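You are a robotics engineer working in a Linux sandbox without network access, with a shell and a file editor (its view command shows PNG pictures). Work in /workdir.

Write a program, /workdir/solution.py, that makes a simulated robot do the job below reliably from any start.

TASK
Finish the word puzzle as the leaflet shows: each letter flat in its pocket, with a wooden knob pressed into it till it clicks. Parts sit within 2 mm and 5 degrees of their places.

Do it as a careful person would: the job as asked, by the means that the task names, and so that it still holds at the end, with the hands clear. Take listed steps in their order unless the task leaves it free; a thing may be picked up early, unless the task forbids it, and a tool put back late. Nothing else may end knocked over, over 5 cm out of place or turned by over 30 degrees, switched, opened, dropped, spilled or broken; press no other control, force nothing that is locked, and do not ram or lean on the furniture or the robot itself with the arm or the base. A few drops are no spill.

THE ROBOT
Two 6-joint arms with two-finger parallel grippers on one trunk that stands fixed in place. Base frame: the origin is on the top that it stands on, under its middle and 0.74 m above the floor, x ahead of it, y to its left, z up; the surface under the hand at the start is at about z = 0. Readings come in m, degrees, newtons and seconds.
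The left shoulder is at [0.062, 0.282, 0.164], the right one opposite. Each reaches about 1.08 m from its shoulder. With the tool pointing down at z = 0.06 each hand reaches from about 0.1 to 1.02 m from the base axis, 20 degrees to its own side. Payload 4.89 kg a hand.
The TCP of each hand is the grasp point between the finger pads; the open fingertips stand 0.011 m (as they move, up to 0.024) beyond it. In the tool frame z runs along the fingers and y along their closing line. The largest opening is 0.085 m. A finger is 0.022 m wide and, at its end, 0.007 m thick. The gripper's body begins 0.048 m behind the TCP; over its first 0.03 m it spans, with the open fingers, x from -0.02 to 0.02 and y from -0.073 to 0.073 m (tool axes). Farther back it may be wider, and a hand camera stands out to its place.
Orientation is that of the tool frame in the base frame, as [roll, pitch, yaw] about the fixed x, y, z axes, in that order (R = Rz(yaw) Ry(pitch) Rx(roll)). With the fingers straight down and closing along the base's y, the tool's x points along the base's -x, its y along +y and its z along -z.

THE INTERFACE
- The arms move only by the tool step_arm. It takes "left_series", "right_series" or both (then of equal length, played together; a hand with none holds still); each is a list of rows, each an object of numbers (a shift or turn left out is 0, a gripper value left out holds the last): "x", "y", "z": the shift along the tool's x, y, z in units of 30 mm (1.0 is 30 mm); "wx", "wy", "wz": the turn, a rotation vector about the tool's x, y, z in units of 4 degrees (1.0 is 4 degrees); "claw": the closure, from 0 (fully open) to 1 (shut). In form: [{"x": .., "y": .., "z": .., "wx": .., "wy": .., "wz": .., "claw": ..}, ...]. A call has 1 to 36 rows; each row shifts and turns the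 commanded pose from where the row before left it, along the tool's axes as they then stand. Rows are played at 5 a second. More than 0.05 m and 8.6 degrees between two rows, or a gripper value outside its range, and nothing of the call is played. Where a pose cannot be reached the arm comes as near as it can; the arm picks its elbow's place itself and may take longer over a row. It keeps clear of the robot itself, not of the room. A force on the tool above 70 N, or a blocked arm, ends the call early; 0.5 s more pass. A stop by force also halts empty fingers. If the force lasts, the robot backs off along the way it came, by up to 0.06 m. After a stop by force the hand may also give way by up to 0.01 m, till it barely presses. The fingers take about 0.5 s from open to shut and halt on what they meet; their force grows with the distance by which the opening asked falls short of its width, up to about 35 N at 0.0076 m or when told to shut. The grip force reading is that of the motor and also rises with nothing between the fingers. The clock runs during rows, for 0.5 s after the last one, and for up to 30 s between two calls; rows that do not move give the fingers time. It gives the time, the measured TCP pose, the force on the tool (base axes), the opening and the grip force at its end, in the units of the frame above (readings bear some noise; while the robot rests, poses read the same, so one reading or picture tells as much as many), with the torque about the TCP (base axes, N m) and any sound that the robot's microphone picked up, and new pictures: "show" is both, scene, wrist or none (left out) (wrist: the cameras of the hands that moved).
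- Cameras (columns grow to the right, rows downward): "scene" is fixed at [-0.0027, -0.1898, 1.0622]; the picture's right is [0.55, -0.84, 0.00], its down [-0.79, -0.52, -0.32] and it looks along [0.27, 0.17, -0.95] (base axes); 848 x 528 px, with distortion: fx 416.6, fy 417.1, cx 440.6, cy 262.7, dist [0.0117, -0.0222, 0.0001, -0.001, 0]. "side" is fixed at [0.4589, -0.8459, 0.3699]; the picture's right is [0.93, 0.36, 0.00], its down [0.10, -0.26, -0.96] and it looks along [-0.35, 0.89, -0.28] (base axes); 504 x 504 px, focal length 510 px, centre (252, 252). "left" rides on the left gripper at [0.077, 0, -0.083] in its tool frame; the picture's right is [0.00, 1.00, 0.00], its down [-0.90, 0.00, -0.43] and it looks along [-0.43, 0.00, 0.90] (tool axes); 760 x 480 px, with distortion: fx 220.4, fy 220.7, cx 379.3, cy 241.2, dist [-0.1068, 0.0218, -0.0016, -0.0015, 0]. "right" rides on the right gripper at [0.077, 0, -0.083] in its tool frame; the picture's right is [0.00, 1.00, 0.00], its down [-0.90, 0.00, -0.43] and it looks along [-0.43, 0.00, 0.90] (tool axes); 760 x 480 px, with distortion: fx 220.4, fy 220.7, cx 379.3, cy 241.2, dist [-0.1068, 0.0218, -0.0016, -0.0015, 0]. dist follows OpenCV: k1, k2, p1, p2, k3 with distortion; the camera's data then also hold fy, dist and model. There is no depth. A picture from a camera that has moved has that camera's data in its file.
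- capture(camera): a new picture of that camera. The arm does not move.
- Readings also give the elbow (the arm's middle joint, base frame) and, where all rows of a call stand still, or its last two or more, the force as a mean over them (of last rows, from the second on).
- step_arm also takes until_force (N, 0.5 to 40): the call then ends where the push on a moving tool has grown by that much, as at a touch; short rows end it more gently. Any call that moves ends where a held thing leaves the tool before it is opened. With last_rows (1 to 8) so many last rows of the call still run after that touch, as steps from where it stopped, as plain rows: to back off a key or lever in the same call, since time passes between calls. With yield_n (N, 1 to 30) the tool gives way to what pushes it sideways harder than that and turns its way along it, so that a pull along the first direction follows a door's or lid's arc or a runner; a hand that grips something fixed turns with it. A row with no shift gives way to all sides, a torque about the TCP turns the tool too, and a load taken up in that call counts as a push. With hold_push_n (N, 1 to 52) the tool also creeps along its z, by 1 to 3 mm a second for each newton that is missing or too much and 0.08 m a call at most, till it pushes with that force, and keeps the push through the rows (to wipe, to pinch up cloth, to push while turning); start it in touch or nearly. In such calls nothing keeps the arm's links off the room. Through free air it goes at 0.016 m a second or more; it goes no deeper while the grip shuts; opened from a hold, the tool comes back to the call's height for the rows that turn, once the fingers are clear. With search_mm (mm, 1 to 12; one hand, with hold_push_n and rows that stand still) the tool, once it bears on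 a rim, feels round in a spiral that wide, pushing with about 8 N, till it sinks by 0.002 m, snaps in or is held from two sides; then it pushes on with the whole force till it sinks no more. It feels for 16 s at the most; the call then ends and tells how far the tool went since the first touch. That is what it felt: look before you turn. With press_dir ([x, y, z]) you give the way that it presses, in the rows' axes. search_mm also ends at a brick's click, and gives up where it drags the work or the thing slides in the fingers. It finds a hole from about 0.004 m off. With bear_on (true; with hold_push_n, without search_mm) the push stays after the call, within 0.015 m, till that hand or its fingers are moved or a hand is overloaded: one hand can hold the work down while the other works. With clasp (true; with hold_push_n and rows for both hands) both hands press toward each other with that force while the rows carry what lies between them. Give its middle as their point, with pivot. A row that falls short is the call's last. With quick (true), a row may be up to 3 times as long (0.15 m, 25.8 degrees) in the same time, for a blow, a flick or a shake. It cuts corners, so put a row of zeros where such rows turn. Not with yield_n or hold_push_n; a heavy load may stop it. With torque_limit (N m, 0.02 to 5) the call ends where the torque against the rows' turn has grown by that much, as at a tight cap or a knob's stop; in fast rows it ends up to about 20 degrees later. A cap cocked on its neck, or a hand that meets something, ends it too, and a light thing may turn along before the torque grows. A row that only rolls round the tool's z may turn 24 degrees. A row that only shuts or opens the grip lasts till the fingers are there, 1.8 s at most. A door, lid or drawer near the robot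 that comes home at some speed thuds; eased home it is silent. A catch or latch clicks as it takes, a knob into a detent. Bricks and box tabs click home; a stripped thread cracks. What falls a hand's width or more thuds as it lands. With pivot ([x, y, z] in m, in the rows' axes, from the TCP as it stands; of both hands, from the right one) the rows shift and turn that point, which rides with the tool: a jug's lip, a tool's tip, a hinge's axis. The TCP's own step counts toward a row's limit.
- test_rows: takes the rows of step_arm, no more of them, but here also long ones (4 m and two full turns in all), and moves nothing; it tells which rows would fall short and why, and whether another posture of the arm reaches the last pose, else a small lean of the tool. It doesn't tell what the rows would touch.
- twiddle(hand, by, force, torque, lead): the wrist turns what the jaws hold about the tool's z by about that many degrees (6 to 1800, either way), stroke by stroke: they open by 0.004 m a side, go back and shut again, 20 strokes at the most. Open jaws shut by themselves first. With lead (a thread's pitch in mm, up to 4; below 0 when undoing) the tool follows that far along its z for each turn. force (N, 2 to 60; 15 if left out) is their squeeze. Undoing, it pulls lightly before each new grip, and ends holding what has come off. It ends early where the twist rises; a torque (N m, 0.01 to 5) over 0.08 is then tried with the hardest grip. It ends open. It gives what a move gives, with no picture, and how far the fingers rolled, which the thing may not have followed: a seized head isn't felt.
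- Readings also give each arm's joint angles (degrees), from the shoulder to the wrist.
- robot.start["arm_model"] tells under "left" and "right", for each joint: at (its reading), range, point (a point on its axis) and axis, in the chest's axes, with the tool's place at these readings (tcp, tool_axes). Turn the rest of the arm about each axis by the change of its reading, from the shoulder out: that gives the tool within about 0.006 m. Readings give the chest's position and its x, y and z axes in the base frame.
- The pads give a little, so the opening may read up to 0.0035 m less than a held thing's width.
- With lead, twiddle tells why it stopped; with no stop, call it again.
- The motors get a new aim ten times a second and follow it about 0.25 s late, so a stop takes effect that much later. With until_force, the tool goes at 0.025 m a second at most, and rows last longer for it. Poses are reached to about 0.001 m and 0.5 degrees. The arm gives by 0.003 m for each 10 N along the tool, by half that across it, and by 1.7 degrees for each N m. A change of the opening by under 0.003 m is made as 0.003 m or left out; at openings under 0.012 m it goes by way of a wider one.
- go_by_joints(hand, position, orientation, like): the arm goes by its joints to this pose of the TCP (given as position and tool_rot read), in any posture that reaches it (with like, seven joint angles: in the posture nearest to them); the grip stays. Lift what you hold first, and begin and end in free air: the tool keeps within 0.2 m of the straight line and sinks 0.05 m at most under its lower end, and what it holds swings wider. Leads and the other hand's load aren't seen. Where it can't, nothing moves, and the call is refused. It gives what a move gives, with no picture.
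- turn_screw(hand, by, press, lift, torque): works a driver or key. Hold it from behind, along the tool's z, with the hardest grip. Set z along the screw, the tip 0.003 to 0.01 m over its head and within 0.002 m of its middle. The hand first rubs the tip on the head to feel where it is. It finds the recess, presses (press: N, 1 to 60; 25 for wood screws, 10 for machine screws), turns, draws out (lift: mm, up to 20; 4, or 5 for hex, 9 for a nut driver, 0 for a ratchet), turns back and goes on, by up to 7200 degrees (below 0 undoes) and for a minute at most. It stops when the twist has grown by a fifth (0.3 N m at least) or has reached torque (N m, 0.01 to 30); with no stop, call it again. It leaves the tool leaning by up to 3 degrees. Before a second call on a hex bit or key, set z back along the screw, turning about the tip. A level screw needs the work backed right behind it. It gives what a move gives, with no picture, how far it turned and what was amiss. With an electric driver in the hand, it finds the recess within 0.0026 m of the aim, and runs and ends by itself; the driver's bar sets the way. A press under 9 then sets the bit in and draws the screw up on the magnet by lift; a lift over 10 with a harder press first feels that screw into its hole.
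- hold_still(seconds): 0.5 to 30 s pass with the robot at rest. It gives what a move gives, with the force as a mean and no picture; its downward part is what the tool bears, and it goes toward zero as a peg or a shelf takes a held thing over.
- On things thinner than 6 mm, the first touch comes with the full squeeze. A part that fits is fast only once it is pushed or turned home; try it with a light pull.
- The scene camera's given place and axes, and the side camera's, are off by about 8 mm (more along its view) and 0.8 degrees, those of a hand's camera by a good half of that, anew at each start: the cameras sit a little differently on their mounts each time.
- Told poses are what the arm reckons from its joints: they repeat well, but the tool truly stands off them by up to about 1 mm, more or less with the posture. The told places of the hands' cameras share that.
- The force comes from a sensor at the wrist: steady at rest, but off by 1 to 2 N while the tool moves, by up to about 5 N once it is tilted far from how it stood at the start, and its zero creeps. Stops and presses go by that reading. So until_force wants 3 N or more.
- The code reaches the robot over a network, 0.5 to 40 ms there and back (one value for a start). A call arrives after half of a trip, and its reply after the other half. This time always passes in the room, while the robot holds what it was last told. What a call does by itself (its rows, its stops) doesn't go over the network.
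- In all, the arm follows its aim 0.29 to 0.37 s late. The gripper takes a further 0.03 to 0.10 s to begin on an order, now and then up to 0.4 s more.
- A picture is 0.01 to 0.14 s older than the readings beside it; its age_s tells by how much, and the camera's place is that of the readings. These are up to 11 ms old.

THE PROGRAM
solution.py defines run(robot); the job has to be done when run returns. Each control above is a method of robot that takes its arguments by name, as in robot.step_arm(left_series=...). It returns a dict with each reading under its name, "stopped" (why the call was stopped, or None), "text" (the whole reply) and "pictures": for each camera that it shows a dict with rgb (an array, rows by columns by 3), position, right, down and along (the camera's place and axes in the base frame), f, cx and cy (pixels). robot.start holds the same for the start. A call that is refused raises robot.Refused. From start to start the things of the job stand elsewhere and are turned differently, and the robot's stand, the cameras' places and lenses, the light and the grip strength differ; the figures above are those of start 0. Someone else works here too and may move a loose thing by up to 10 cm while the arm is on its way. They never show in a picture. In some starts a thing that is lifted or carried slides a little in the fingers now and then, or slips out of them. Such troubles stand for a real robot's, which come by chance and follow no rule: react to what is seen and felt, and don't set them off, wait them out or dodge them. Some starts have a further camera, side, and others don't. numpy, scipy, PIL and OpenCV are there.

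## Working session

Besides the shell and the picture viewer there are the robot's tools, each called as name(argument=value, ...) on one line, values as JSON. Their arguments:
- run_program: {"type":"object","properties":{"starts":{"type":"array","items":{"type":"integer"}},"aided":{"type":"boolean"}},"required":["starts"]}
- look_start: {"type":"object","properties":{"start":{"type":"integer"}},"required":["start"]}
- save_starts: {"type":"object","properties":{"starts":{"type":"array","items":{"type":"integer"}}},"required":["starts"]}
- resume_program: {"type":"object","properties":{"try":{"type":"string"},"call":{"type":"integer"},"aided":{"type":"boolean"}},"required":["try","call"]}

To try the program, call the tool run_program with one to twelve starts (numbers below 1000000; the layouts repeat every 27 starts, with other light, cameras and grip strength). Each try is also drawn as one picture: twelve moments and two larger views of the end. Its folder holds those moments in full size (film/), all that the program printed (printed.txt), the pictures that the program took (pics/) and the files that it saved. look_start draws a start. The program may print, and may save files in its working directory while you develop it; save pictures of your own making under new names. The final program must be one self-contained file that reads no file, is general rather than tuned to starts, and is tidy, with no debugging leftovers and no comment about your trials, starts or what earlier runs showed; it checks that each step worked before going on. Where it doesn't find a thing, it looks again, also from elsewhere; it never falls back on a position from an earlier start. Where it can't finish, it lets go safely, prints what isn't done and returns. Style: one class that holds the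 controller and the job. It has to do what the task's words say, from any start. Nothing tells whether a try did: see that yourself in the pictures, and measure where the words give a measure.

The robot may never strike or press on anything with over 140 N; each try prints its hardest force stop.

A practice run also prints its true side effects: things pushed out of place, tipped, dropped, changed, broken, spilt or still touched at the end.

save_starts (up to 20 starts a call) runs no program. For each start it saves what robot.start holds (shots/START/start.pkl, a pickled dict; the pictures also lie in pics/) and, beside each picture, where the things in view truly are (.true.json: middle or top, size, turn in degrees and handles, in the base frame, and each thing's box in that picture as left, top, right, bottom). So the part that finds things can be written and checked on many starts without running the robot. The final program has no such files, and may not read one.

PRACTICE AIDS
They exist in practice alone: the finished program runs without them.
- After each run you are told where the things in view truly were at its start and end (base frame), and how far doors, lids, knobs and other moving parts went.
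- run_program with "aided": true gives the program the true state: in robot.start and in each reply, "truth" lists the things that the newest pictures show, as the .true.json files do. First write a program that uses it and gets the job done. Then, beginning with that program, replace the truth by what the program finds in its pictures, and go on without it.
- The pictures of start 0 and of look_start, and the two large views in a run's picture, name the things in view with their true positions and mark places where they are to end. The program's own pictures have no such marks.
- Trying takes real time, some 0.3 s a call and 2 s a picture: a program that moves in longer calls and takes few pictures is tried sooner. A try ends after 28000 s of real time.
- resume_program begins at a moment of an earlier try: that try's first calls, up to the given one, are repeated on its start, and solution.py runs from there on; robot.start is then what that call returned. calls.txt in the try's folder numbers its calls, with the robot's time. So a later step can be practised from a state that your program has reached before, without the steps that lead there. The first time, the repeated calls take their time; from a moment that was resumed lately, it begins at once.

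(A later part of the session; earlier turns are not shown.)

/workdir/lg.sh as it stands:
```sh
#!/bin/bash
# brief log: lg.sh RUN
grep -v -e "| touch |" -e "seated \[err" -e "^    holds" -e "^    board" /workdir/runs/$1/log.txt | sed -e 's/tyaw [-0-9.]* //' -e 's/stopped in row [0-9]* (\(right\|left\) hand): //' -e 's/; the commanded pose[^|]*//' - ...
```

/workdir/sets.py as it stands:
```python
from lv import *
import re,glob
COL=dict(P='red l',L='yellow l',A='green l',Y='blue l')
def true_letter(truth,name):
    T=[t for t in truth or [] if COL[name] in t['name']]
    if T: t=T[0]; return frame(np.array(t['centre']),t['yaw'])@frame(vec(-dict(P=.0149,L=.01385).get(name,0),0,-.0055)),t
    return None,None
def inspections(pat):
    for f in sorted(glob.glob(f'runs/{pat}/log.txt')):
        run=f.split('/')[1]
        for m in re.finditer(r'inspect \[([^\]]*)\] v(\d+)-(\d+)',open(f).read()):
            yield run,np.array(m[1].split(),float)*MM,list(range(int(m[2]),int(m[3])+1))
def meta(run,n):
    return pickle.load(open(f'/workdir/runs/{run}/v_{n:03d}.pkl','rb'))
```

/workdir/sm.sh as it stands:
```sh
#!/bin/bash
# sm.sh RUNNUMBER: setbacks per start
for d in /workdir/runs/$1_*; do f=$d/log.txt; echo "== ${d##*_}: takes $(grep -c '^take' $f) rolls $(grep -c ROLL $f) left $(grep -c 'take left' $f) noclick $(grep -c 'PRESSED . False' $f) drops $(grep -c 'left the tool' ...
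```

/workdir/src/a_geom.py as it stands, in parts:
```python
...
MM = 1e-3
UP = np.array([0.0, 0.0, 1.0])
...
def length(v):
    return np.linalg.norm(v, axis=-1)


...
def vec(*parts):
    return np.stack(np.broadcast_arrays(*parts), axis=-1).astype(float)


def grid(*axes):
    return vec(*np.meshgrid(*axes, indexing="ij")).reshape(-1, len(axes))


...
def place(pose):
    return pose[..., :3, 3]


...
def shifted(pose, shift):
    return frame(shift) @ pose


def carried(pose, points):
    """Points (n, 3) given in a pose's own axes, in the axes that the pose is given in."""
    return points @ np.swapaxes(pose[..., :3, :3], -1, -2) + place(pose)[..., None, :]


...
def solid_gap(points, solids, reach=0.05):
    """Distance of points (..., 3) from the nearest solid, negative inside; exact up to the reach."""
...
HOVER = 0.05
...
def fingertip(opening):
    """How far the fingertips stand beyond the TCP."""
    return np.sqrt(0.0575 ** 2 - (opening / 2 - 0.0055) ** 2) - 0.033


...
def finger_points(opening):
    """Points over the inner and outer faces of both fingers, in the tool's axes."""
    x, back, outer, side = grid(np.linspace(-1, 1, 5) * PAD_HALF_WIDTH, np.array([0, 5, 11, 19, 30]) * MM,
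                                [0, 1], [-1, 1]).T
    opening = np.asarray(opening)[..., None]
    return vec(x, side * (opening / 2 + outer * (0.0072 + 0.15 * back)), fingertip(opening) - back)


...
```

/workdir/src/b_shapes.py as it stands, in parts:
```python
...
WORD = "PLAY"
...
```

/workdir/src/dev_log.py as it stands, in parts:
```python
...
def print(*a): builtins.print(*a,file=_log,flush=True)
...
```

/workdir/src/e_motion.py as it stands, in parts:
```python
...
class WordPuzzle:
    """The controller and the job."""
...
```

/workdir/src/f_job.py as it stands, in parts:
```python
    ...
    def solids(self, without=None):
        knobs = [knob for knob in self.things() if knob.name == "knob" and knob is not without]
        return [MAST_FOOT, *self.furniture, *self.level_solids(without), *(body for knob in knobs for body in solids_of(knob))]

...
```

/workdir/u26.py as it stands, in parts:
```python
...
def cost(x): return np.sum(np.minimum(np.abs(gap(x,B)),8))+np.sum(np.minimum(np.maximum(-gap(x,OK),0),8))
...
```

run_program(starts=[138,139,140,141,143,144,145,146,147,148,149,150])

```text
start 138: the program ran to its end; ended at 698 s after 452 calls; force stops 0; side effects: none; picture: runs/038_start138/film.png
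truly, at the start (base frame, m): red letter middle [0.257, -0.151, 0.006], turned -160.0 degrees; yellow letter middle [0.08, 0.091, 0.006], turned 55.0 degrees; green letter middle [0.277, 0.281, 0.006], turned 115.0 degrees; blue letter middle [0.363, -0.173, 0.006], turned 82.0 degrees; wooden knob middle [0.405, 0.19, 0.006], turned 148.0 degrees; wooden knob middle [0.166, -0.187, 0.006], turned -50.0 degrees; wooden knob middle [0.408, 0.036, 0.006], turned 40.0 degrees; wooden knob middle [0.331, 0.214, 0.006], turned -31.0 degrees; brown supply box middle [0.57, 0.58, 0.05], turned -85.0 degrees; leaflet middle [0.58, 0.007, 0.133], turned -95.0 degrees; white supply box middle [0.3, 0.56, 0.028], turned -87.0 degrees; knob block middle [0.375, 0.063, 0.009], turned -85.0 degrees
truly, at the end (base frame, m): red letter middle [0.215, 0.159, 0.011], turned -90.0 degrees; yellow letter middle [0.215, 0.095, 0.011], turned -90.0 degrees; green letter middle [0.214, 0.029, 0.011], turned -90.0 degrees; blue letter middle [0.214, -0.035, 0.011], turned -90.0 degrees; wooden knob middle [0.214, -0.035, 0.024], turned 62.0 degrees; wooden knob middle [0.207, 0.11, 0.024], turned -75.0 degrees; wooden knob middle [0.209, 0.173, 0.024], turned 149.0 degrees; wooden knob middle [0.228, 0.029, 0.024], turned 15.0 degrees; puzzle board middle [0.215, 0.061, 0.006], turned -90.0 degrees; knob block middle [0.375, 0.063, 0.009], turned -85.0 degrees; leaflet middle [0.58, 0.007, 0.133], turned -95.0 degrees
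done PLAY t 698.2 pics 98 cpu 50

start 139: the program ran to its end; ended at 624 s after 393 calls; force stops 0; side effects: none; picture: runs/038_start139/film.png
truly, at the start (base frame, m): red letter middle [0.259, -0.113, 0.006], turned 102.0 degrees; yellow letter middle [0.196, 0.461, 0.006], turned 108.0 degrees; green letter middle [0.354, 0.317, 0.006], turned -32.0 degrees; blue letter middle [0.462, 0.042, 0.006], turned -151.0 degrees; wooden knob middle [0.453, 0.234, 0.006], turned -125.0 degrees; wooden knob middle [0.427, 0.384, 0.006], turned -44.0 degrees; wooden knob middle [0.197, -0.072, 0.006], turned -159.0 degrees; wooden knob middle [0.423, 0.076, 0.006], turned 11.0 degrees; brown supply box middle [0.62, 0.63, 0.05], turned -85.0 degrees; leaflet middle [0.663, 0.113, 0.133], turned -91.0 degrees; knob block middle [0.388, 0.076, 0.009], turned -96.0 degrees; white supply box middle [0.35, 0.61, 0.028], turned -87.0 degrees; puzzle board middle [0.265, 0.11, 0.006], turned -90.0 degrees
truly, at the end (base frame, m): red letter middle [0.265, 0.209, 0.011], turned -89.0 degrees; yellow letter middle [0.264, 0.145, 0.011], turned -91.0 degrees; green letter middle [0.264, 0.079, 0.011], turned -90.0 degrees; blue letter middle [0.264, 0.015, 0.011], turned -90.0 degrees; wooden knob middle [0.278, 0.08, 0.024], turned 14.0 degrees; wooden knob middle [0.264, 0.015, 0.024], turned 45.0 degrees; wooden knob middle [0.259, 0.224, 0.024], turned -75.0 degrees; wooden knob middle [0.256, 0.16, 0.024], turned -120.0 degrees; puzzle board middle [0.264, 0.111, 0.006], turned -90.0 degrees; knob block middle [0.388, 0.076, 0.009], turned -96.0 degrees; leaflet middle [0.663, 0.113, 0.133], turned -91.0 degrees
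done PLAY t 624.4 pics 86 cpu 47

start 140: the program ran to its end; ended at 640 s after 429 calls; force stops 0; side effects: none; picture: runs/038_start140/film.png
truly, at the start (base frame, m): red letter middle [0.146, -0.111, 0.006], turned -101.0 degrees; yellow letter middle [0.381, 0.225, 0.006], turned -93.0 degrees; green letter middle [0.284, 0.407, 0.006], turned 63.0 degrees; blue letter middle [0.292, -0.069, 0.006], turned -128.0 degrees; wooden knob middle [0.039, 0.257, 0.006], turned 169.0 degrees; wooden knob middle [0.112, 0.314, 0.006], turned -146.0 degrees; wooden knob middle [0.199, 0.128, 0.018], turned -20.0 degrees; wooden knob middle [0.048, 0.122, 0.006], turned -170.0 degrees; leaflet middle [0.553, 0.093, 0.133], turned -92.0 degrees; brown supply box middle [0.52, 0.63, 0.05], turned -85.0 degrees; knob block middle [0.285, 0.11, 0.009], turned -90.0 degrees; white supply box middle [0.25, 0.61, 0.028], turned -87.0 degrees; puzzle board middle [0.165, 0.11, 0.006], turned -90.0 degrees
truly, at the end (base frame, m): red letter middle [0.165, 0.208, 0.011], turned -91.0 degrees; yellow letter middle [0.165, 0.145, 0.011], turned -90.0 degrees; green letter middle [0.166, 0.078, 0.011], turned -90.0 degrees; blue letter middle [0.164, 0.014, 0.011], turned -90.0 degrees; wooden knob middle [0.18, 0.078, 0.024], turned 105.0 degrees; wooden knob middle [0.164, 0.014, 0.024], turned 90.0 degrees; wooden knob middle [0.159, 0.223, 0.024], turned 30.0 degrees; wooden knob middle [0.157, 0.159, 0.024], turned 30.0 degrees; puzzle board middle [0.165, 0.11, 0.006], turned -90.0 degrees; knob block middle [0.285, 0.11, 0.009], turned -90.0 degrees; leaflet middle [0.553, 0.093, 0.133], turned -92.0 degrees
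done PLAY t 640.3 pics 97 cpu 46

start 141: the program ran to its end; ended at 642 s after 406 calls; force stops 0; side effects: none; picture: runs/038_start141/film.png
truly, at the start (base frame, m): red letter middle [0.283, -0.185, 0.006], turned 97.0 degrees; yellow letter middle [0.195, 0.411, 0.006], turned 102.0 degrees; green letter middle [0.302, 0.325, 0.006], turned -41.0 degrees; blue letter middle [0.428, -0.055, 0.006], turned 76.0 degrees; wooden knob middle [0.193, 0.052, 0.006], turned -79.0 degrees; wooden knob middle [0.222, -0.144, 0.006], turned 113.0 degrees; wooden knob middle [0.208, -0.068, 0.006], turned -173.0 degrees; wooden knob middle [0.371, -0.049, 0.006], turned 36.0 degrees; leaflet middle [0.632, 0.093, 0.133], turned -92.0 degrees; knob block middle [0.385, 0.11, 0.009], turned -90.0 degrees; brown supply box middle [0.62, 0.63, 0.05], turned -85.0 degrees; white supply box middle [0.61, -0.42, 0.05], turned -92.0 degrees
truly, at the end (base frame, m): red letter middle [0.265, 0.209, 0.011], turned -90.0 degrees; yellow letter middle [0.265, 0.145, 0.011], turned -90.0 degrees; green letter middle [0.265, 0.079, 0.011], turned -90.0 degrees; blue letter middle [0.264, 0.015, 0.011], turned -90.0 degrees; wooden knob middle [0.279, 0.079, 0.024], turned -90.0 degrees; wooden knob middle [0.259, 0.223, 0.024], turned -60.0 degrees; wooden knob middle [0.256, 0.159, 0.024], turned -73.0 degrees; wooden knob middle [0.264, 0.015, 0.024], turned -45.0 degrees; puzzle board middle [0.265, 0.11, 0.006], turned -90.0 degrees; knob block middle [0.385, 0.11, 0.009], turned -90.0 degrees; leaflet middle [0.632, 0.093, 0.133], turned -92.0 degrees
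done PLAY t 641.5 pics 89 cpu 48

start 143: the program ran to its end; ended at 604 s after 396 calls; force stops 0; side effects: none; picture: runs/038_start143/film.png
truly, at the start (base frame, m): red letter middle [0.308, -0.064, 0.006], turned -98.0 degrees; yellow letter middle [0.427, 0.408, 0.006], turned -86.0 degrees; green letter middle [0.215, 0.396, 0.006], turned 162.0 degrees; blue letter middle [0.415, 0.031, 0.006], turned 168.0 degrees; wooden knob middle [0.158, 0.057, 0.006], turned -136.0 degrees; wooden knob middle [0.157, 0.298, 0.006], turned 10.0 degrees; wooden knob middle [0.171, 0.219, 0.006], turned 129.0 degrees; wooden knob middle [0.387, 0.205, 0.006], turned -164.0 degrees; leaflet middle [0.627, 0.079, 0.133], turned -97.0 degrees; knob block middle [0.413, 0.181, 0.009], turned -102.0 degrees; brown supply box middle [0.62, 0.68, 0.05], turned -85.0 degrees; white supply box middle [0.35, 0.66, 0.028], turned -87.0 degrees; puzzle board middle [0.265, 0.16, 0.006], turned -90.0 degrees
truly, at the end (base frame, m): red letter middle [0.265, 0.259, 0.011], turned -90.0 degrees; yellow letter middle [0.265, 0.196, 0.011], turned -90.0 degrees; green letter middle [0.265, 0.129, 0.011], turned -89.0 degrees; blue letter middle [0.265, 0.065, 0.011], turned -90.0 degrees; wooden knob middle [0.259, 0.274, 0.024], turned 166.0 degrees; wooden knob middle [0.279, 0.129, 0.024], turned 15.0 degrees; wooden knob middle [0.257, 0.21, 0.024], turned 58.0 degrees; wooden knob middle [0.265, 0.066, 0.024], turned 15.0 degrees; puzzle board middle [0.265, 0.161, 0.006], turned -90.0 degrees; knob block middle [0.413, 0.181, 0.009], turned -102.0 degrees; leaflet middle [0.627, 0.079, 0.133], turned -97.0 degrees
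done PLAY t 603.9 pics 86 cpu 49

start 144: the program ran to its end; ended at 626 s after 405 calls; force stops 0; side effects: none; picture: runs/038_start144/film.png
truly, at the start (base frame, m): red letter middle [0.091, -0.169, 0.006], turned -148.0 degrees; yellow letter middle [0.164, 0.304, 0.006], turned -176.0 degrees; green letter middle [0.385, 0.241, 0.006], turned 102.0 degrees; blue letter middle [0.426, -0.157, 0.006], turned -46.0 degrees; wooden knob middle [0.167, 0.101, 0.018], turned 101.0 degrees; wooden knob middle [0.317, -0.248, 0.006], turned -81.0 degrees; wooden knob middle [0.326, -0.184, 0.006], turned 78.0 degrees; wooden knob middle [0.344, -0.27, 0.006], turned -78.0 degrees; leaflet middle [0.555, 0.128, 0.133], turned -89.0 degrees; white supply box middle [0.56, -0.47, 0.05], turned -92.0 degrees; brown supply box middle [0.57, 0.58, 0.05], turned -85.0 degrees; brown supply box middle [0.31, -0.44, 0.028], turned -94.0 degrees
truly, at the end (base frame, m): red letter middle [0.215, 0.159, 0.011], turned -90.0 degrees; yellow letter middle [0.215, 0.095, 0.011], turned -91.0 degrees; green letter middle [0.215, 0.028, 0.011], turned -90.0 degrees; blue letter middle [0.215, -0.035, 0.011], turned -90.0 degrees; wooden knob middle [0.209, 0.174, 0.024], turned -176.0 degrees; wooden knob middle [0.215, -0.035, 0.024], turned -165.0 degrees; wooden knob middle [0.207, 0.11, 0.024], turned -59.0 degrees; wooden knob middle [0.229, 0.028, 0.024], turned 0.0 degrees; knob block middle [0.335, 0.06, 0.009], turned -90.0 degrees; puzzle board middle [0.215, 0.061, 0.006], turned -90.0 degrees; leaflet middle [0.555, 0.128, 0.133], turned -89.0 degrees
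done PLAY t 625.7 pics 86 cpu 46

start 145: the program ran to its end; ended at 605 s after 387 calls; force stops 0; side effects: none; picture: runs/038_start145/film.png
truly, at the start (base frame, m): red letter middle [0.118, 0.076, 0.006], turned -68.0 degrees; yellow letter middle [0.287, 0.556, 0.006], turned -98.0 degrees; green letter middle [0.479, 0.334, 0.006], turned 79.0 degrees; blue letter middle [0.44, 0.001, 0.006], turned 174.0 degrees; wooden knob middle [0.316, 0.035, 0.006], turned -129.0 degrees; wooden knob middle [0.424, 0.17, 0.006], turned 77.0 degrees; wooden knob middle [0.172, 0.412, 0.006], turned 144.0 degrees; wooden knob middle [0.385, 0.446, 0.006], turned 171.0 degrees; knob block middle [0.385, 0.21, 0.009], turned -90.0 degrees; puzzle board middle [0.265, 0.21, 0.006], turned -90.0 degrees; white supply box middle [0.35, 0.71, 0.028], turned -87.0 degrees; leaflet middle [0.662, 0.285, 0.133], turned -89.0 degrees; brown supply box middle [0.62, 0.73, 0.05], turned -85.0 degrees; brown supply box middle [0.36, -0.29, 0.028], turned -94.0 degrees
truly, at the end (base frame, m): red letter middle [0.266, 0.309, 0.011], turned -90.0 degrees; yellow letter middle [0.266, 0.246, 0.011], turned -89.0 degrees; green letter middle [0.266, 0.179, 0.011], turned -90.0 degrees; blue letter middle [0.266, 0.116, 0.011], turned -90.0 degrees; wooden knob middle [0.257, 0.26, 0.024], turned 165.0 degrees; wooden knob middle [0.259, 0.324, 0.024], turned -61.0 degrees; wooden knob middle [0.266, 0.116, 0.024], turned 14.0 degrees; wooden knob middle [0.28, 0.179, 0.024], turned 120.0 degrees; puzzle board middle [0.266, 0.211, 0.006], turned -90.0 degrees; knob block middle [0.385, 0.21, 0.009], turned -90.0 degrees; leaflet middle [0.662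, 0.285, 0.133], turned -89.0 degrees
done PLAY t 605.1 pics 83 cpu 47

start 146: the program ran to its end; ended at 1006 s after 642 calls; force stops 0; side effects: none; picture: runs/038_start146/film.png
truly, at the start (base frame, m): red letter middle [0.098, 0.017, 0.006], turned 162.0 degrees; yellow letter middle [0.091, 0.29, 0.006], turned -153.0 degrees; green letter middle [0.078, 0.177, 0.006], turned -80.0 degrees; blue letter middle [0.218, -0.138, 0.006], turned 26.0 degrees; wooden knob middle [0.29, 0.033, 0.006], turned -145.0 degrees; wooden knob middle [0.118, 0.283, 0.017], turned 35.0 degrees; wooden knob middle [0.305, 0.23, 0.006], turned 127.0 degrees; wooden knob middle [0.098, 0.211, 0.006], turned -90.0 degrees; leaflet middle [0.561, 0.087, 0.133], turned -100.0 degrees; knob block middle [0.335, 0.11, 0.009], turned -90.0 degrees; brown supply box middle [0.57, 0.63, 0.05], turned -85.0 degrees; white supply box middle [0.3, 0.61, 0.028], turned -87.0 degrees; puzzle board middle [0.215, 0.11, 0.006], turned -90.0 degrees
truly, at the end (base frame, m): red letter middle [0.216, 0.207, 0.011], turned -89.0 degrees; yellow letter middle [0.216, 0.145, 0.011], turned -90.0 degrees; green letter middle [0.216, 0.078, 0.011], turned -91.0 degrees; blue letter middle [0.216, 0.013, 0.011], turned -90.0 degrees; wooden knob middle [0.23, 0.077, 0.024], turned 12.0 degrees; wooden knob middle [0.216, 0.013, 0.024], turned -12.0 degrees; wooden knob middle [0.209, 0.222, 0.024], turned 0.0 degrees; wooden knob middle [0.208, 0.159, 0.024], turned 29.0 degrees; puzzle board middle [0.216, 0.109, 0.006], turned -90.0 degrees; knob block middle [0.335, 0.11, 0.009], turned -90.0 degrees; leaflet middle [0.561, 0.087, 0.133], turned -100.0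 degrees
done PLAY t 1006.2 pics 139 cpu 85

start 147: the program ran to its end; ended at 793 s after 526 calls; force stops 0; side effects: none; picture: runs/038_start147/film.png
truly, at the start (base frame, m): red letter middle [0.155, -0.169, 0.006], turned -6.0 degrees; yellow letter middle [0.323, 0.278, 0.006], turned 123.0 degrees; green letter middle [0.095, 0.295, 0.006], turned 30.0 degrees; blue letter middle [0.278, -0.252, 0.006], turned 49.0 degrees; wooden knob middle [0.106, 0.045, 0.006], turned 161.0 degrees; wooden knob middle [0.3, -0.002, 0.006], turned 142.0 degrees; wooden knob middle [0.304, 0.11, 0.006], turned -179.0 degrees; wooden knob middle [0.378, 0.099, 0.006], turned 163.0 degrees; leaflet middle [0.549, 0.083, 0.133], turned -92.0 degrees; brown supply box middle [0.57, 0.58, 0.05], turned -85.0 degrees; knob block middle [0.335, 0.06, 0.009], turned -90.0 degrees; white supply box middle [0.3, 0.56, 0.028], turned -87.0 degrees; puzzle board middle [0.215, 0.06, 0.006], turned -90.0 degrees
truly, at the end (base frame, m): red letter middle [0.215, 0.158, 0.011], turned -91.0 degrees; yellow letter middle [0.214, 0.096, 0.011], turned -90.0 degrees; green letter middle [0.214, 0.029, 0.011], turned -90.0 degrees; blue letter middle [0.214, -0.036, 0.011], turned -91.0 degrees; wooden knob middle [0.209, 0.173, 0.024], turned 0.0 degrees; wooden knob middle [0.228, 0.029, 0.024], turned -45.0 degrees; wooden knob middle [0.206, 0.11, 0.024], turned -15.0 degrees; wooden knob middle [0.214, -0.036, 0.024], turned 15.0 degrees; puzzle board middle [0.214, 0.06, 0.006], turned -90.0 degrees; knob block middle [0.335, 0.06, 0.009], turned -90.0 degrees; leaflet middle [0.549, 0.083, 0.133], turned -92.0 degrees
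done PLAY t 793.4 pics 123 cpu 64

start 148: the program ran to its end; ended at 649 s after 420 calls; force stops 0; side effects: none; picture: runs/038_start148/film.png
truly, at the start (base frame, m): red letter middle [0.421, 0.003, 0.006], turned -97.0 degrees; yellow letter middle [0.081, 0.294, 0.006], turned -51.0 degrees; green letter middle [0.426, 0.121, 0.006], turned -20.0 degrees; blue letter middle [0.309, -0.058, 0.006], turned 93.0 degrees; wooden knob middle [0.193, 0.03, 0.018], turned 84.0 degrees; wooden knob middle [0.263, -0.119, 0.006], turned -96.0 degrees; wooden knob middle [0.378, 0.294, 0.007], turned 106.0 degrees; wooden knob middle [0.148, 0.0, 0.006], turned 88.0 degrees; leaflet middle [0.595, 0.218, 0.133], turned -86.0 degrees; brown supply box middle [0.57, 0.68, 0.05], turned -85.0 degrees; white supply box middle [0.56, -0.37, 0.05], turned -92.0 degrees; knob block middle [0.335, 0.16, 0.009], turned -90.0 degrees; white supply box middle [0.3, 0.66, 0.028], turned -87.0 degrees
truly, at the end (base frame, m): red letter middle [0.215, 0.26, 0.011], turned -90.0 degrees; yellow letter middle [0.214, 0.196, 0.011], turned -90.0 degrees; green letter middle [0.215, 0.128, 0.011], turned -90.0 degrees; blue letter middle [0.215, 0.065, 0.011], turned -90.0 degrees; wooden knob middle [0.207, 0.21, 0.024], turned -80.0 degrees; wooden knob middle [0.215, 0.066, 0.024], turned 14.0 degrees; wooden knob middle [0.229, 0.128, 0.024], turned 132.0 degrees; wooden knob middle [0.209, 0.274, 0.024], turned -60.0 degrees; puzzle board middle [0.215, 0.161, 0.006], turned -90.0 degrees; knob block middle [0.335, 0.16, 0.009], turned -90.0 degrees; leaflet middle [0.595, 0.218, 0.133], turned -86.0 degrees
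done PLAY t 648.8 pics 98 cpu 50

start 149: the program ran to its end; ended at 633 s after 404 calls; force stops 0; side effects: none; picture: runs/038_start149/film.png
truly, at the start (base frame, m): red letter middle [0.101, -0.054, 0.006], turned -8.0 degrees; yellow letter middle [0.192, 0.383, 0.006], turned -90.0 degrees; green letter middle [0.321, 0.34, 0.006], turned -167.0 degrees; blue letter middle [0.012, 0.132, 0.006], turned 17.0 degrees; wooden knob middle [0.367, -0.065, 0.006], turned 21.0 degrees; wooden knob middle [0.159, 0.228, 0.018], turned 29.0 degrees; wooden knob middle [0.3, -0.108, 0.006], turned -26.0 degrees; wooden knob middle [0.339, 0.149, 0.006], turned -152.0 degrees; leaflet middle [0.525, 0.211, 0.133], turned -94.0 degrees; white supply box middle [0.51, -0.37, 0.05], turned -92.0 degrees; brown supply box middle [0.52, 0.68, 0.05], turned -85.0 degrees; white supply box middle [0.25, 0.66, 0.028], turned -87.0 degrees; knob block middle [0.285, 0.16, 0.009], turned -90.0 degrees; brown supply box middle [0.26, -0.34, 0.028], turned -94.0 degrees
truly, at the end (base frame, m): red letter middle [0.165, 0.259, 0.011], turned -89.0 degrees; yellow letter middle [0.166, 0.196, 0.011], turned -90.0 degrees; green letter middle [0.166, 0.129, 0.011], turned -90.0 degrees; blue letter middle [0.166, 0.064, 0.011], turned -90.0 degrees; wooden knob middle [0.158, 0.21, 0.024], turned -31.0 degrees; wooden knob middle [0.159, 0.273, 0.024], turned -92.0 degrees; wooden knob middle [0.18, 0.129, 0.024], turned 15.0 degrees; wooden knob middle [0.166, 0.064, 0.024], turned -30.0 degrees; puzzle board middle [0.166, 0.16, 0.006], turned -90.0 degrees; knob block middle [0.285, 0.16, 0.009], turned -90.0 degrees; leaflet middle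 [0.525, 0.211, 0.133], turned -94.0 degrees
done PLAY t 633.0 pics 87 cpu 56

start 150: the program ran to its end; ended at 600 s after 402 calls; force stops 0; side effects: none; picture: runs/038_start150/film.png
truly, at the start (base frame, m): red letter middle [0.278, -0.152, 0.006], turned -68.0 degrees; yellow letter middle [0.483, 0.164, 0.006], turned -95.0 degrees; green letter middle [0.262, 0.349, 0.006], turned 24.0 degrees; blue letter middle [0.148, -0.116, 0.006], turned 34.0 degrees; wooden knob middle [0.463, 0.052, 0.006], turned -3.0 degrees; wooden knob middle [0.145, 0.264, 0.006], turned 73.0 degrees; wooden knob middle [0.196, 0.066, 0.01], turned -111.0 degrees; wooden knob middle [0.45, 0.313, 0.006], turned 169.0 degrees; leaflet middle [0.645, 0.117, 0.133], turned -91.0 degrees; knob block middle [0.385, 0.11, 0.009], turned -90.0 degrees; white supply box middle [0.61, -0.42, 0.05], turned -92.0 degrees; puzzle board middle [0.265, 0.11, 0.006], turned -90.0 degrees; white supply box middle [0.35, 0.61, 0.028], turned -87.0 degrees; brown supply box middle [0.36, -0.39, 0.028], turned -94.0 degrees
truly, at the end (base frame, m): red letter middle [0.264, 0.208, 0.011], turned -90.0 degrees; yellow letter middle [0.265, 0.146, 0.011], turned -90.0 degrees; green letter middle [0.266, 0.079, 0.011], turned -90.0 degrees; blue letter middle [0.265, 0.015, 0.011], turned -90.0 degrees; wooden knob middle [0.28, 0.079, 0.024], turned -137.0 degrees; wooden knob middle [0.256, 0.16, 0.024], turned 166.0 degrees; wooden knob middle [0.259, 0.223, 0.024], turned 122.0 degrees; wooden knob middle [0.265, 0.015, 0.024], turned 89.0 degrees; puzzle board middle [0.265, 0.111, 0.006], turned -90.0 degrees; knob block middle [0.385, 0.11, 0.009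], turned -90.0 degrees; leaflet middle [0.645, 0.117, 0.133], turned -91.0 degrees; brown supply box middle [0.36, -0.39, 0.028], turned -94.0 degrees
done LAYP t 600.1 pics 87 cpu 42
```

```bash
cd /workdir && ./sm.sh 038; ./lg.sh 038_start150 200 | tail -25
```

```text
== start138: takes 12 rolls 0 left 0 noclick 0 drops 1 scans 1 tf 1 pecks 9 lay 5
      1  Y: the arm did not get where it was going.
== start139: takes 10 rolls 0 left 0 noclick 0 drops 0 scans 1 tf 0 pecks 8 lay 4
== start140: takes 12 rolls 0 left 0 noclick 0 drops 0 scans 1 tf 0 pecks 8 lay 4
      1  P: a part is not where it was.
== start141: takes 10 rolls 0 left 0 noclick 0 drops 0 scans 1 tf 0 pecks 8 lay 4
== start143: takes 10 rolls 0 left 0 noclick 0 drops 0 scans 1 tf 0 pecks 8 lay 4
== start144: takes 10 rolls 0 left 0 noclick 0 drops 0 scans 1 tf 0 pecks 9 lay 4
== start145: takes 9 rolls 0 left 0 noclick 0 drops 0 scans 1 tf 0 pecks 8 lay 5
== start146: takes 19 rolls 0 left 0 noclick 0 drops 1 scans 2 tf 0 pecks 16 lay 5
      1  L: a part has shifted in the fingers.
      1  Y: a part has slipped out.
      1  Y: the grip is not the one planned.
== start147: takes 17 rolls 1 left 0 noclick 0 drops 1 scans 1 tf 1 pecks 8 lay 4
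      1  P: the arm did not get where it was going.
      2  A: the fingers came down on something.
      3  Y: the fingers came down on something.
== start148: takes 10 rolls 0 left 0 noclick 0 drops 0 scans 2 tf 0 pecks 9 lay 5
== start149: takes 10 rolls 0 left 0 noclick 0 drops 0 scans 1 tf 0 pecks 10 lay 5
== start150: takes 8 rolls 1 left 0 noclick 0 drops 0 scans 1 tf 0 pecks 9 lay 4
 <come 1.00> lower short -0.3 take
 <look 0.93> <look 0.95> in hand v74 w14.3 [-0.3 0.3 -0. -0. 0.3 0.5] knob(262.6,15.8,88.5 y-169.4 d89.5) 
 lower short 5.6 stand_in
 lower short 3.5 stand_in
 send hold_push_n=8 | | [268.7 30.6 51.1] w14.3 [-0.2 -1. 7.5]
inspect [269.8 14.9 10.5] v75-77 t545.4
 Y(264.3,15.1,5.0 y-90.1 d-0.0 r0.0) seated 
 knob(264.0,15.8,37.8 y-116.1 d85.6) 
press Y
 lower short 6.2 press
 send hold_push_n=8 | | [264.2 15.7 65.4] w0.0 [0.2 1. 7.8]
 send hold_push_n=14 | | [265. 15.7 64.8] w0.0 [ 0.3 1.1 13.6]
 send hold_push_n=19 | | snap [264. 15.2 61.5] w0.0 [ 0.7 1.5 16.4]
 lower short 2.6 press
PRESSED Y True 566.9
 <look 0.00> <look 0.99> <look 0.99> <look 0.99>inspect [265.7 212.9 10.5] v81-83 t576.7
 P(263.6,223.1,5.0 y-90.2 d-0.0 r0.0) seated 
 Y(264.3,15.1,5.0 y-90.1 d-0.0 r0.0) seated 
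 knob(257.9,223.2,33.3 y138.3 d85.7) 
press P
 lower short 2.4 press
 send hold_push_n=8 | | [257.9 223.3 61.8] w0.0 [0.5 3.3 8.3]
 lower short 2.6 press
PRESSED P True 591.9
 <look 1.00> <look 1.00> <look 0.99> <look 0.99>
```

```bash
cd /workdir && ./lg.sh 038_start147 170 | grep -B7 -A1 "came down on" | head -80; ./lg.sh 038_start146 170 | grep -B9 -A3 "Setback" | head -60
```

```text
inspect [209.5 28.4 11.5] v66-68 t431.3
 A(213.7,28.5,5.0 y-89.8 d-0.0 r0.0) seated 
inspect [376.8 96.2 7. ] v69-71 t438.9
 A(213.7,28.5,5.0 y-89.8 d-0.0 r0.0) seated 
 knob(378.0,90.1,7.9 y96.1 d7.0) 
take right knob(378.0,90.1,7.9 y96.1 d7.0) az96 lean52 w15.0 open22.0 cost7.8 v72
 lower short 8.2 take
Setback at the A: the fingers came down on something.
inspect [377. 97.6 6.9] v73-75 t455.2
 knob(378.3,90.1,8.2 y96.2 d7.0) 
take right knob(378.3,90.1,8.2 y96.2 d7.0) az96 lean52 w15.0 open22.0 cost11.6 v76
 lower short 7.9 take
Setback at the A: the fingers came down on something.
inspect [300.8 0.2 7. ] v77-79 t472.9
--
inspect [219.1 -34.9 11.9] v94-96 t618.2
 Y(213.1,-35.4,5.0 y-89.7 d-0.0 r0.0) seated 
inspect [377.1 97.3 7.2] v97-99 t626.7
 Y(213.1,-35.4,5.0 y-89.7 d-0.0 r0.0) seated 
 knob(378.2,90.1,8.0 y96.2 d7.2) 
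take right knob(378.2,90.1,8.0 y96.2 d7.2) az96 lean52 w15.0 open22.0 cost15.6 v100
 lower short 8.0 take
Setback at the Y: the fingers came down on something.
inspect [377.1 97.3 7. ] v101-103 t649.1
 knob(378.2,90.2,8.5 y96.4 d7.5) 
take right knob(378.2,90.2,8.5 y96.4 d7.5) az96 lean52 w15.0 open22.0 cost19.4 v104
 lower short 7.4 take
Setback at the Y: the fingers came down on something.
inspect [377.5 97.3 7.4] v105-107 t668.5
 knob(378.1,90.0,8.2 y96.4 d6.4) 
take right knob(378.1,90.0,8.2 y96.4 d6.4) az96 lean52 w15.0 open22.0 cost24.7 v108
 lower short 7.7 take
Setback at the Y: the fingers came down on something.
inspect [377.1 97.3 7.4] v109-111 t688.7
 knob(110.6,279.6,19.5 y29.5 d12.2) 
take right knob(110.6,279.6,19.5 y29.5 d12.2) az29 lean40 w15.0 open27.0 cost4.1 v30
 <come 0.99> lower short 0.4 take
 lower short 5.2 set_down
inspect [ 95. 300. 5.5] v31-33 t222.9
 L(103.6,296.9,-0.0 y-152.1 d0.0 r0.0) 
take right L(103.6,296.9,-0.0 y-152.1 d0.0 r0.0) az-62 lean-15 w15.5 open27.5 cost4.6 v34
 <come 0.98> lower short 0.5 take
 <look 0.35> <look 0.40> in hand v35 w15.6 [-0.5 -1.4 -0. 0.3 0.1 -0.7] L(214.8,160.0,55.6 y-90.3 d0.0 r0.2) 
Setback at the L: a part has shifted in the fingers.
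 lower short 0.0 recover
inspect [ 94.8 301. 5.4] v36-38 t258.9
 L(104.2,296.8,-0.0 y-151.4 d0.0 r0.0) 
--
 lower short 5.5 stand_in
 lower short 3.5 stand_in
 send hold_push_n=8 | | [211.5 32.3 48.8] w14.4 [ 0.1 -1.6 6.9]
inspect [221.9 14.6 10.5] v107-109 t738.2
 Y(216.4,14.8,5.0 y-89.7 d0.0 r0.0) seated 
 knob(205.6,27.1,19.0 y43.7 d4.3) 
take right knob(205.6,27.1,19.0 y43.7 d4.3) az44 lean0 w15.0 open27.0 cost4.2 v110
 <come 0.59> lower short -0.1 take
 send | the held thing left the tool| [205.5 26.8 80.2] w0.0 [-0.3 0.2 0.5]
Setback at the Y: a part has slipped out.
inspect [210.9 32. 40. ] v111-113 t770.4
 Y(217.2,13.3,5.0 y-89.6 d0.0 r0.0) seated 
 knob(208.2,43.4,18.9 y-135.4 d7.8) 
--
 lower short 4.6 stand_in
 lower short 4.7 stand_in
 lower short 3.8 stand_in
 send hold_push_n=8 | | [228.5 22.3 53.4] w14.9 [-0.7 -1.7 6.5]
inspect [222.3 13.4 10.5] v120-122 t856.0
 Y(216.7,14.0,5.0 y-89.0 d0.0 r0.0) seated 
 knob(224.1,42.4,18.9 y-156.5 d7.8) 
take right knob(224.1,42.4,18.9 y-156.5 d7.8) az-157 lean0 w15.0 open27.0 cost4.3 v123
 <come 0.72> lower short -0.3 take
Setback at the Y: the grip is not the one planned.
inspect [217. 38.9 18. ] v124-126 t887.0
 Y(217.0,14.3,5.0 y-89.0 d0.0 r0.0) seated 
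 knob(204.9,46.5,18.3 y13.9 d6.1) 
```

```bash
cd /workdir && cat > u51.py <<'E'
from sets import *
import glob,os
def backing(opening,start,thick,half=6.5):
    x,back,side=grid(np.array([-half,0,half])*MM,np.array([start,start+4,start+9,start+15,30])*MM,[-1,1]).T
    return vec(x,side*(opening/2+thick*MM),fingertip(opening)-back)
R=[]
for d in sorted(glob.glob('runs/0[23]*_start*')):
    run=os.path.basename(d)
    if not os.path.exists(d+'/log.txt'): continue
    L=open(d+'/log.txt').read()
    for m in re.finditer(r'take (\w+) (\w+)\(([-\d.]+),([-\d.]+),.*? lean(-?\d+) w([\d.]+) open([\d.]+) cost[\d.]+ v(\d+)\n((?:(?!take |Setback|inspect).*\n)*?).*lower short (-?[\d.]+) take',L):
        try: M=meta(run,int(m[8]))
        except Exception: continue
        if M['tag']!='come_down_to': continue
        c=WordPuzzle.__new__(WordPuzzle)
        try:
            for k in ('cameras','flats','knobs','fixed','furniture','hand'): setattr(c,k,M[k])
        except KeyError: continue
        p=vec(float(m[3]),float(m[4]))*MM
        th=c.flats[m[2]] if m[2] in WORD else min(c.knobs,key=lambda k:length(place(k.pose)[:2]-p))
        o=c.solids(th); T=shifted(M['tool'],-HOVER*UP); w=float(m[7])*MM
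        R.append((run,m[8],m[2],int(m[5]),float(m[10]),solid_gap(carried(T,finger_points(w)),o).min()*1e3,solid_gap(carried(T,backing(w,7,11.3)),o).min()*1e3))
print(len(R))
for r in sorted(R,key=lambda r:r[6])[:40]: print(*r[:5],'%.1f %.1f'%r[5:])
print('--')
for r in R:
    if r[4]>1.8 and r[6]>0: print(*r[:5],'%.1f %.1f'%r[5:])
E
python u51.py
```

```text
975
038_start147 76 knob 52 7.9 1.2 -1.8
038_start147 104 knob 52 7.4 1.9 -1.5
038_start147 100 knob 52 8.0 1.8 -1.3
038_start146 56 knob 45 0.3 1.4 -1.0
023_start39 66 knob 52 -0.4 2.2 -1.0
022_start12 61 knob 52 0.9 2.4 -0.7
038_start147 72 knob 52 8.2 2.2 -0.7
038_start147 108 knob 52 7.7 2.5 -0.5
030_start129 61 knob 52 0.9 1.4 1.4
020_start6 87 knob 0 -0.1 3.3 1.6
022_start16 42 knob 52 0.1 3.0 1.8
038_start146 22 knob 38 0.2 4.9 1.9
025_start124 33 knob 52 -0.2 3.1 1.9
020_start11 22 knob 45 0.8 5.2 2.2
023_start38 26 knob 38 0.6 5.2 2.3
025_start108 129 knob 40 0.3 0.7 3.0
038_start145 23 knob 45 -0.4 0.4 3.5
022_start19 81 knob 0 0.0 3.7 3.7
030_start126 22 knob 0 0.1 2.0 3.8
025_start115 42 knob 0 0.2 4.0 3.8
023_start46 74 knob 0 0.1 4.1 4.1
027_start10 82 knob 45 0.1 0.6 4.1
020_start10 22 knob 45 0.7 0.6 4.4
038_start147 80 knob 0 -0.3 1.0 4.4
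020_start7 48 knob 0 0.6 4.7 4.5
030_start142 66 knob 0 -0.1 4.6 4.5
030_start129 26 knob 52 0.1 3.3 5.1
022_start21 26 knob 52 0.1 3.8 5.2
022_start22 42 knob 52 -0.2 1.2 5.5
026_start125 34 P 50 -0.3 2.1 5.6
038_start141 58 knob 0 0.6 3.8 5.7
023_start39 38 L 0 -0.4 3.0 5.9
022_start22 113 knob 0 -0.2 5.1 6.2
023_start26 35 L 0 0.3 3.8 6.2
022_start22 133 knob 45 1.0 5.2 6.3
030_start130 43 knob 52 -0.4 2.1 6.3
025_start118 50 knob 45 0.2 2.0 6.3
030_start136 38 knob -40 -0.2 3.2 6.4
030_start126 33 knob 52 -0.4 8.1 6.4
022_start18 50 knob 0 0.4 -0.4 6.6
--
023_start25 57 A 0 20.1 50.0 50.0
023_start25 61 A 0 20.2 50.0 50.0
023_start25 65 A 0 20.1 50.0 50.0
025_start118 34 L 30 4.6 37.2 44.9
025_start118 38 L 30 5.7 37.4 45.1
025_start125 33 P 0 2.8 4.6 12.1
025_start125 37 P 0 2.9 4.9 11.7
025_start125 41 P 0 2.8 6.0 12.5
025_start125 45 P 30 4.3 5.5 9.7
025_start125 49 P 0 1.9 4.1 10.6
025_start125 61 P -30 4.4 6.6 10.2
025_start125 77 P -30 5.7 8.0 11.8
025_start125 89 P 0 4.5 14.2 14.7
025_start125 93 P 42 4.8 11.1 12.7
027_start10 58 L 30 5.8 37.7 45.3
027_start10 62 L 30 6.1 36.9 44.6
027_start10 66 L 30 6.3 36.9 44.7
030_start133 50 A 0 17.4 50.0 50.0
030_start133 54 A 0 16.9 50.0 50.0
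030_start133 58 A 0 19.7 50.0 50.0
030_start134 93 knob 0 10.0 5.1 12.1
```

```bash
cd /workdir && grep -A5 -E "take right A.* v(50|54|58|62)$" runs/030_start133/log.txt | cut -c1-170; grep -A5 -E "take \w+ L.* v(34|38|42)$" runs/025_start118/log.txt | cut -c1-170;  grep -A5 -E "take \w+ knob.* v(93)$" runs/030_start134/log.txt | cut -c1-170
```

```text
take right A(204.5,362.3,-0.0 y-122.4 d0.0 r0.0) az35 lean0 w69.2 open81.2 cost3.8 v50
 <come 0.91>    ASTRAY [  0.4  -0.4 -17.3   0.1  -0.1  -0.1] [  69.5   51.9   59.9  111.7   89.9 -145.3]
    ASTRAY [  0.4  -0.4 -17.4   0.1  -0.1  -0.1] [  69.5   51.9   59.9  111.7   89.9 -145.3]
    lower short 17.4 take
Setback at the A: the fingers came down on something.
inspect [200.8 365.1   5.5] v51-53 t364.8
--
take right A(204.7,362.2,-0.0 y-122.4 d0.0 r0.0) az35 lean0 w69.2 open81.2 cost7.8 v54
 <come 0.91>    ASTRAY [ -0.    0.6 -16.7  -0.3   0.2  -0. ] [  69.6   51.8   60.2  112.    90.3 -145.2]
    ASTRAY [ -0.    0.6 -16.9  -0.3   0.2  -0. ] [  69.6   51.8   60.2  111.9   90.3 -145.2]
    lower short 16.9 take
Setback at the A: the fingers came down on something.
inspect [200.8 365.    5.5] v55-57 t383.3
--
take right A(204.6,362.2,-0.0 y-122.5 d0.0 r0.0) az35 lean0 w69.2 open81.2 cost12.9 v58
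 <come 0.91>    ASTRAY [  0.3   0.4 -19.7   0.    0.2  -0.1] [  69.7   51.1   61.1  112.4   90.1 -145.1]
    ASTRAY [  0.3   0.4 -19.7   0.    0.3  -0.1] [  69.7   51.1   61.1  112.4   90.1 -145.1]
    lower short 19.7 take
Setback at the A: the fingers came down on something.
inspect [200.9 365.2   5.5] v59-61 t401.5
--
take right A(204.6,362.3,-0.0 y-122.5 d0.0 r0.0) az-10 lean-15 w53.9 open65.9 cost1.8 v62
 <come 0.99>    lower short -0.0 take
    holds w54.1 [-0.1  0.3 -0.   0.2 -0.2 -0.3]
    send until_force=5.0 | touch |  [406.7 313.7  24.2] w54.1 [-0.1 -1.6  5.2]
    send until_force=5.0 | touch |  [406.5 313.5  24.2] w54.1 [2.6 0.3 6. ]
    lower short 4.2 set_down
take right L(289.2,568.4,-0.0 y-98.3 d0.0 r0.0) az82 lean30 w15.5 open27.5 cost8.9 v34
 <come 0.99>    lower short 4.6 take
Setback at the L: the fingers came down on something.
inspect [281.3 563.4   5.5] v35-37 t236.3
    L(289.2,568.6,-0.0 y-98.3 d0.0 r0.0)  
take right L(289.2,568.6,-0.0 y-98.3 d0.0 r0.0) az82 lean30 w15.5 open27.5 cost12.9 v38
 <come 0.99>    lower short 5.7 take
Setback at the L: the fingers came down on something.
inspect [281.6 563.4   5.5] v39-41 t249.5
    L(289.0,568.8,-0.0 y-97.9 d0.0 r0.0)  
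take right L(289.0,568.8,-0.0 y-97.9 d0.0 r0.0) az82 lean30 w15.5 open27.5 cost16.9 v42
 <come 0.99>    lower short 0.0 take
    holds w15.7 [ 0.1 -0.  -0.  -0.   0.2 -0.1]
 <look 0.99> <look 0.99>    in hand v43 w15.7 [-0.7  0.6 -0.1  0.1  0.3  0.6] L(266.1,258.6,55.3 y-89.2 d0.2 r-0.0) 
    board [ 0.3  0.1 -0. ] az90 lean29 [239.9 232.7  37. ]
    send until_force=5.0 | touch |  [239.7 233.2  37.5] w15.7 [-1.5 -0.5  5.9]
take right knob(247.6,85.8,18.4 y120.2 d-2.1) az120 lean0 w15.0 open27.0 cost0.8 v93
 <come 0.58>    send until_force=5.0 | touch |  [248.5  86.3  48.9] w26.2 [ 0.  -0.8  0.5]
    send until_force=5.0 | touch |  [248.5  86.3  48.9] w26.2 [-0.8 -0.4  0.1]
    lower short 10.0 take
Setback at the Y: the fingers came down on something.
inspect [244.6  93.   18.7] v94-96 t650.8
```

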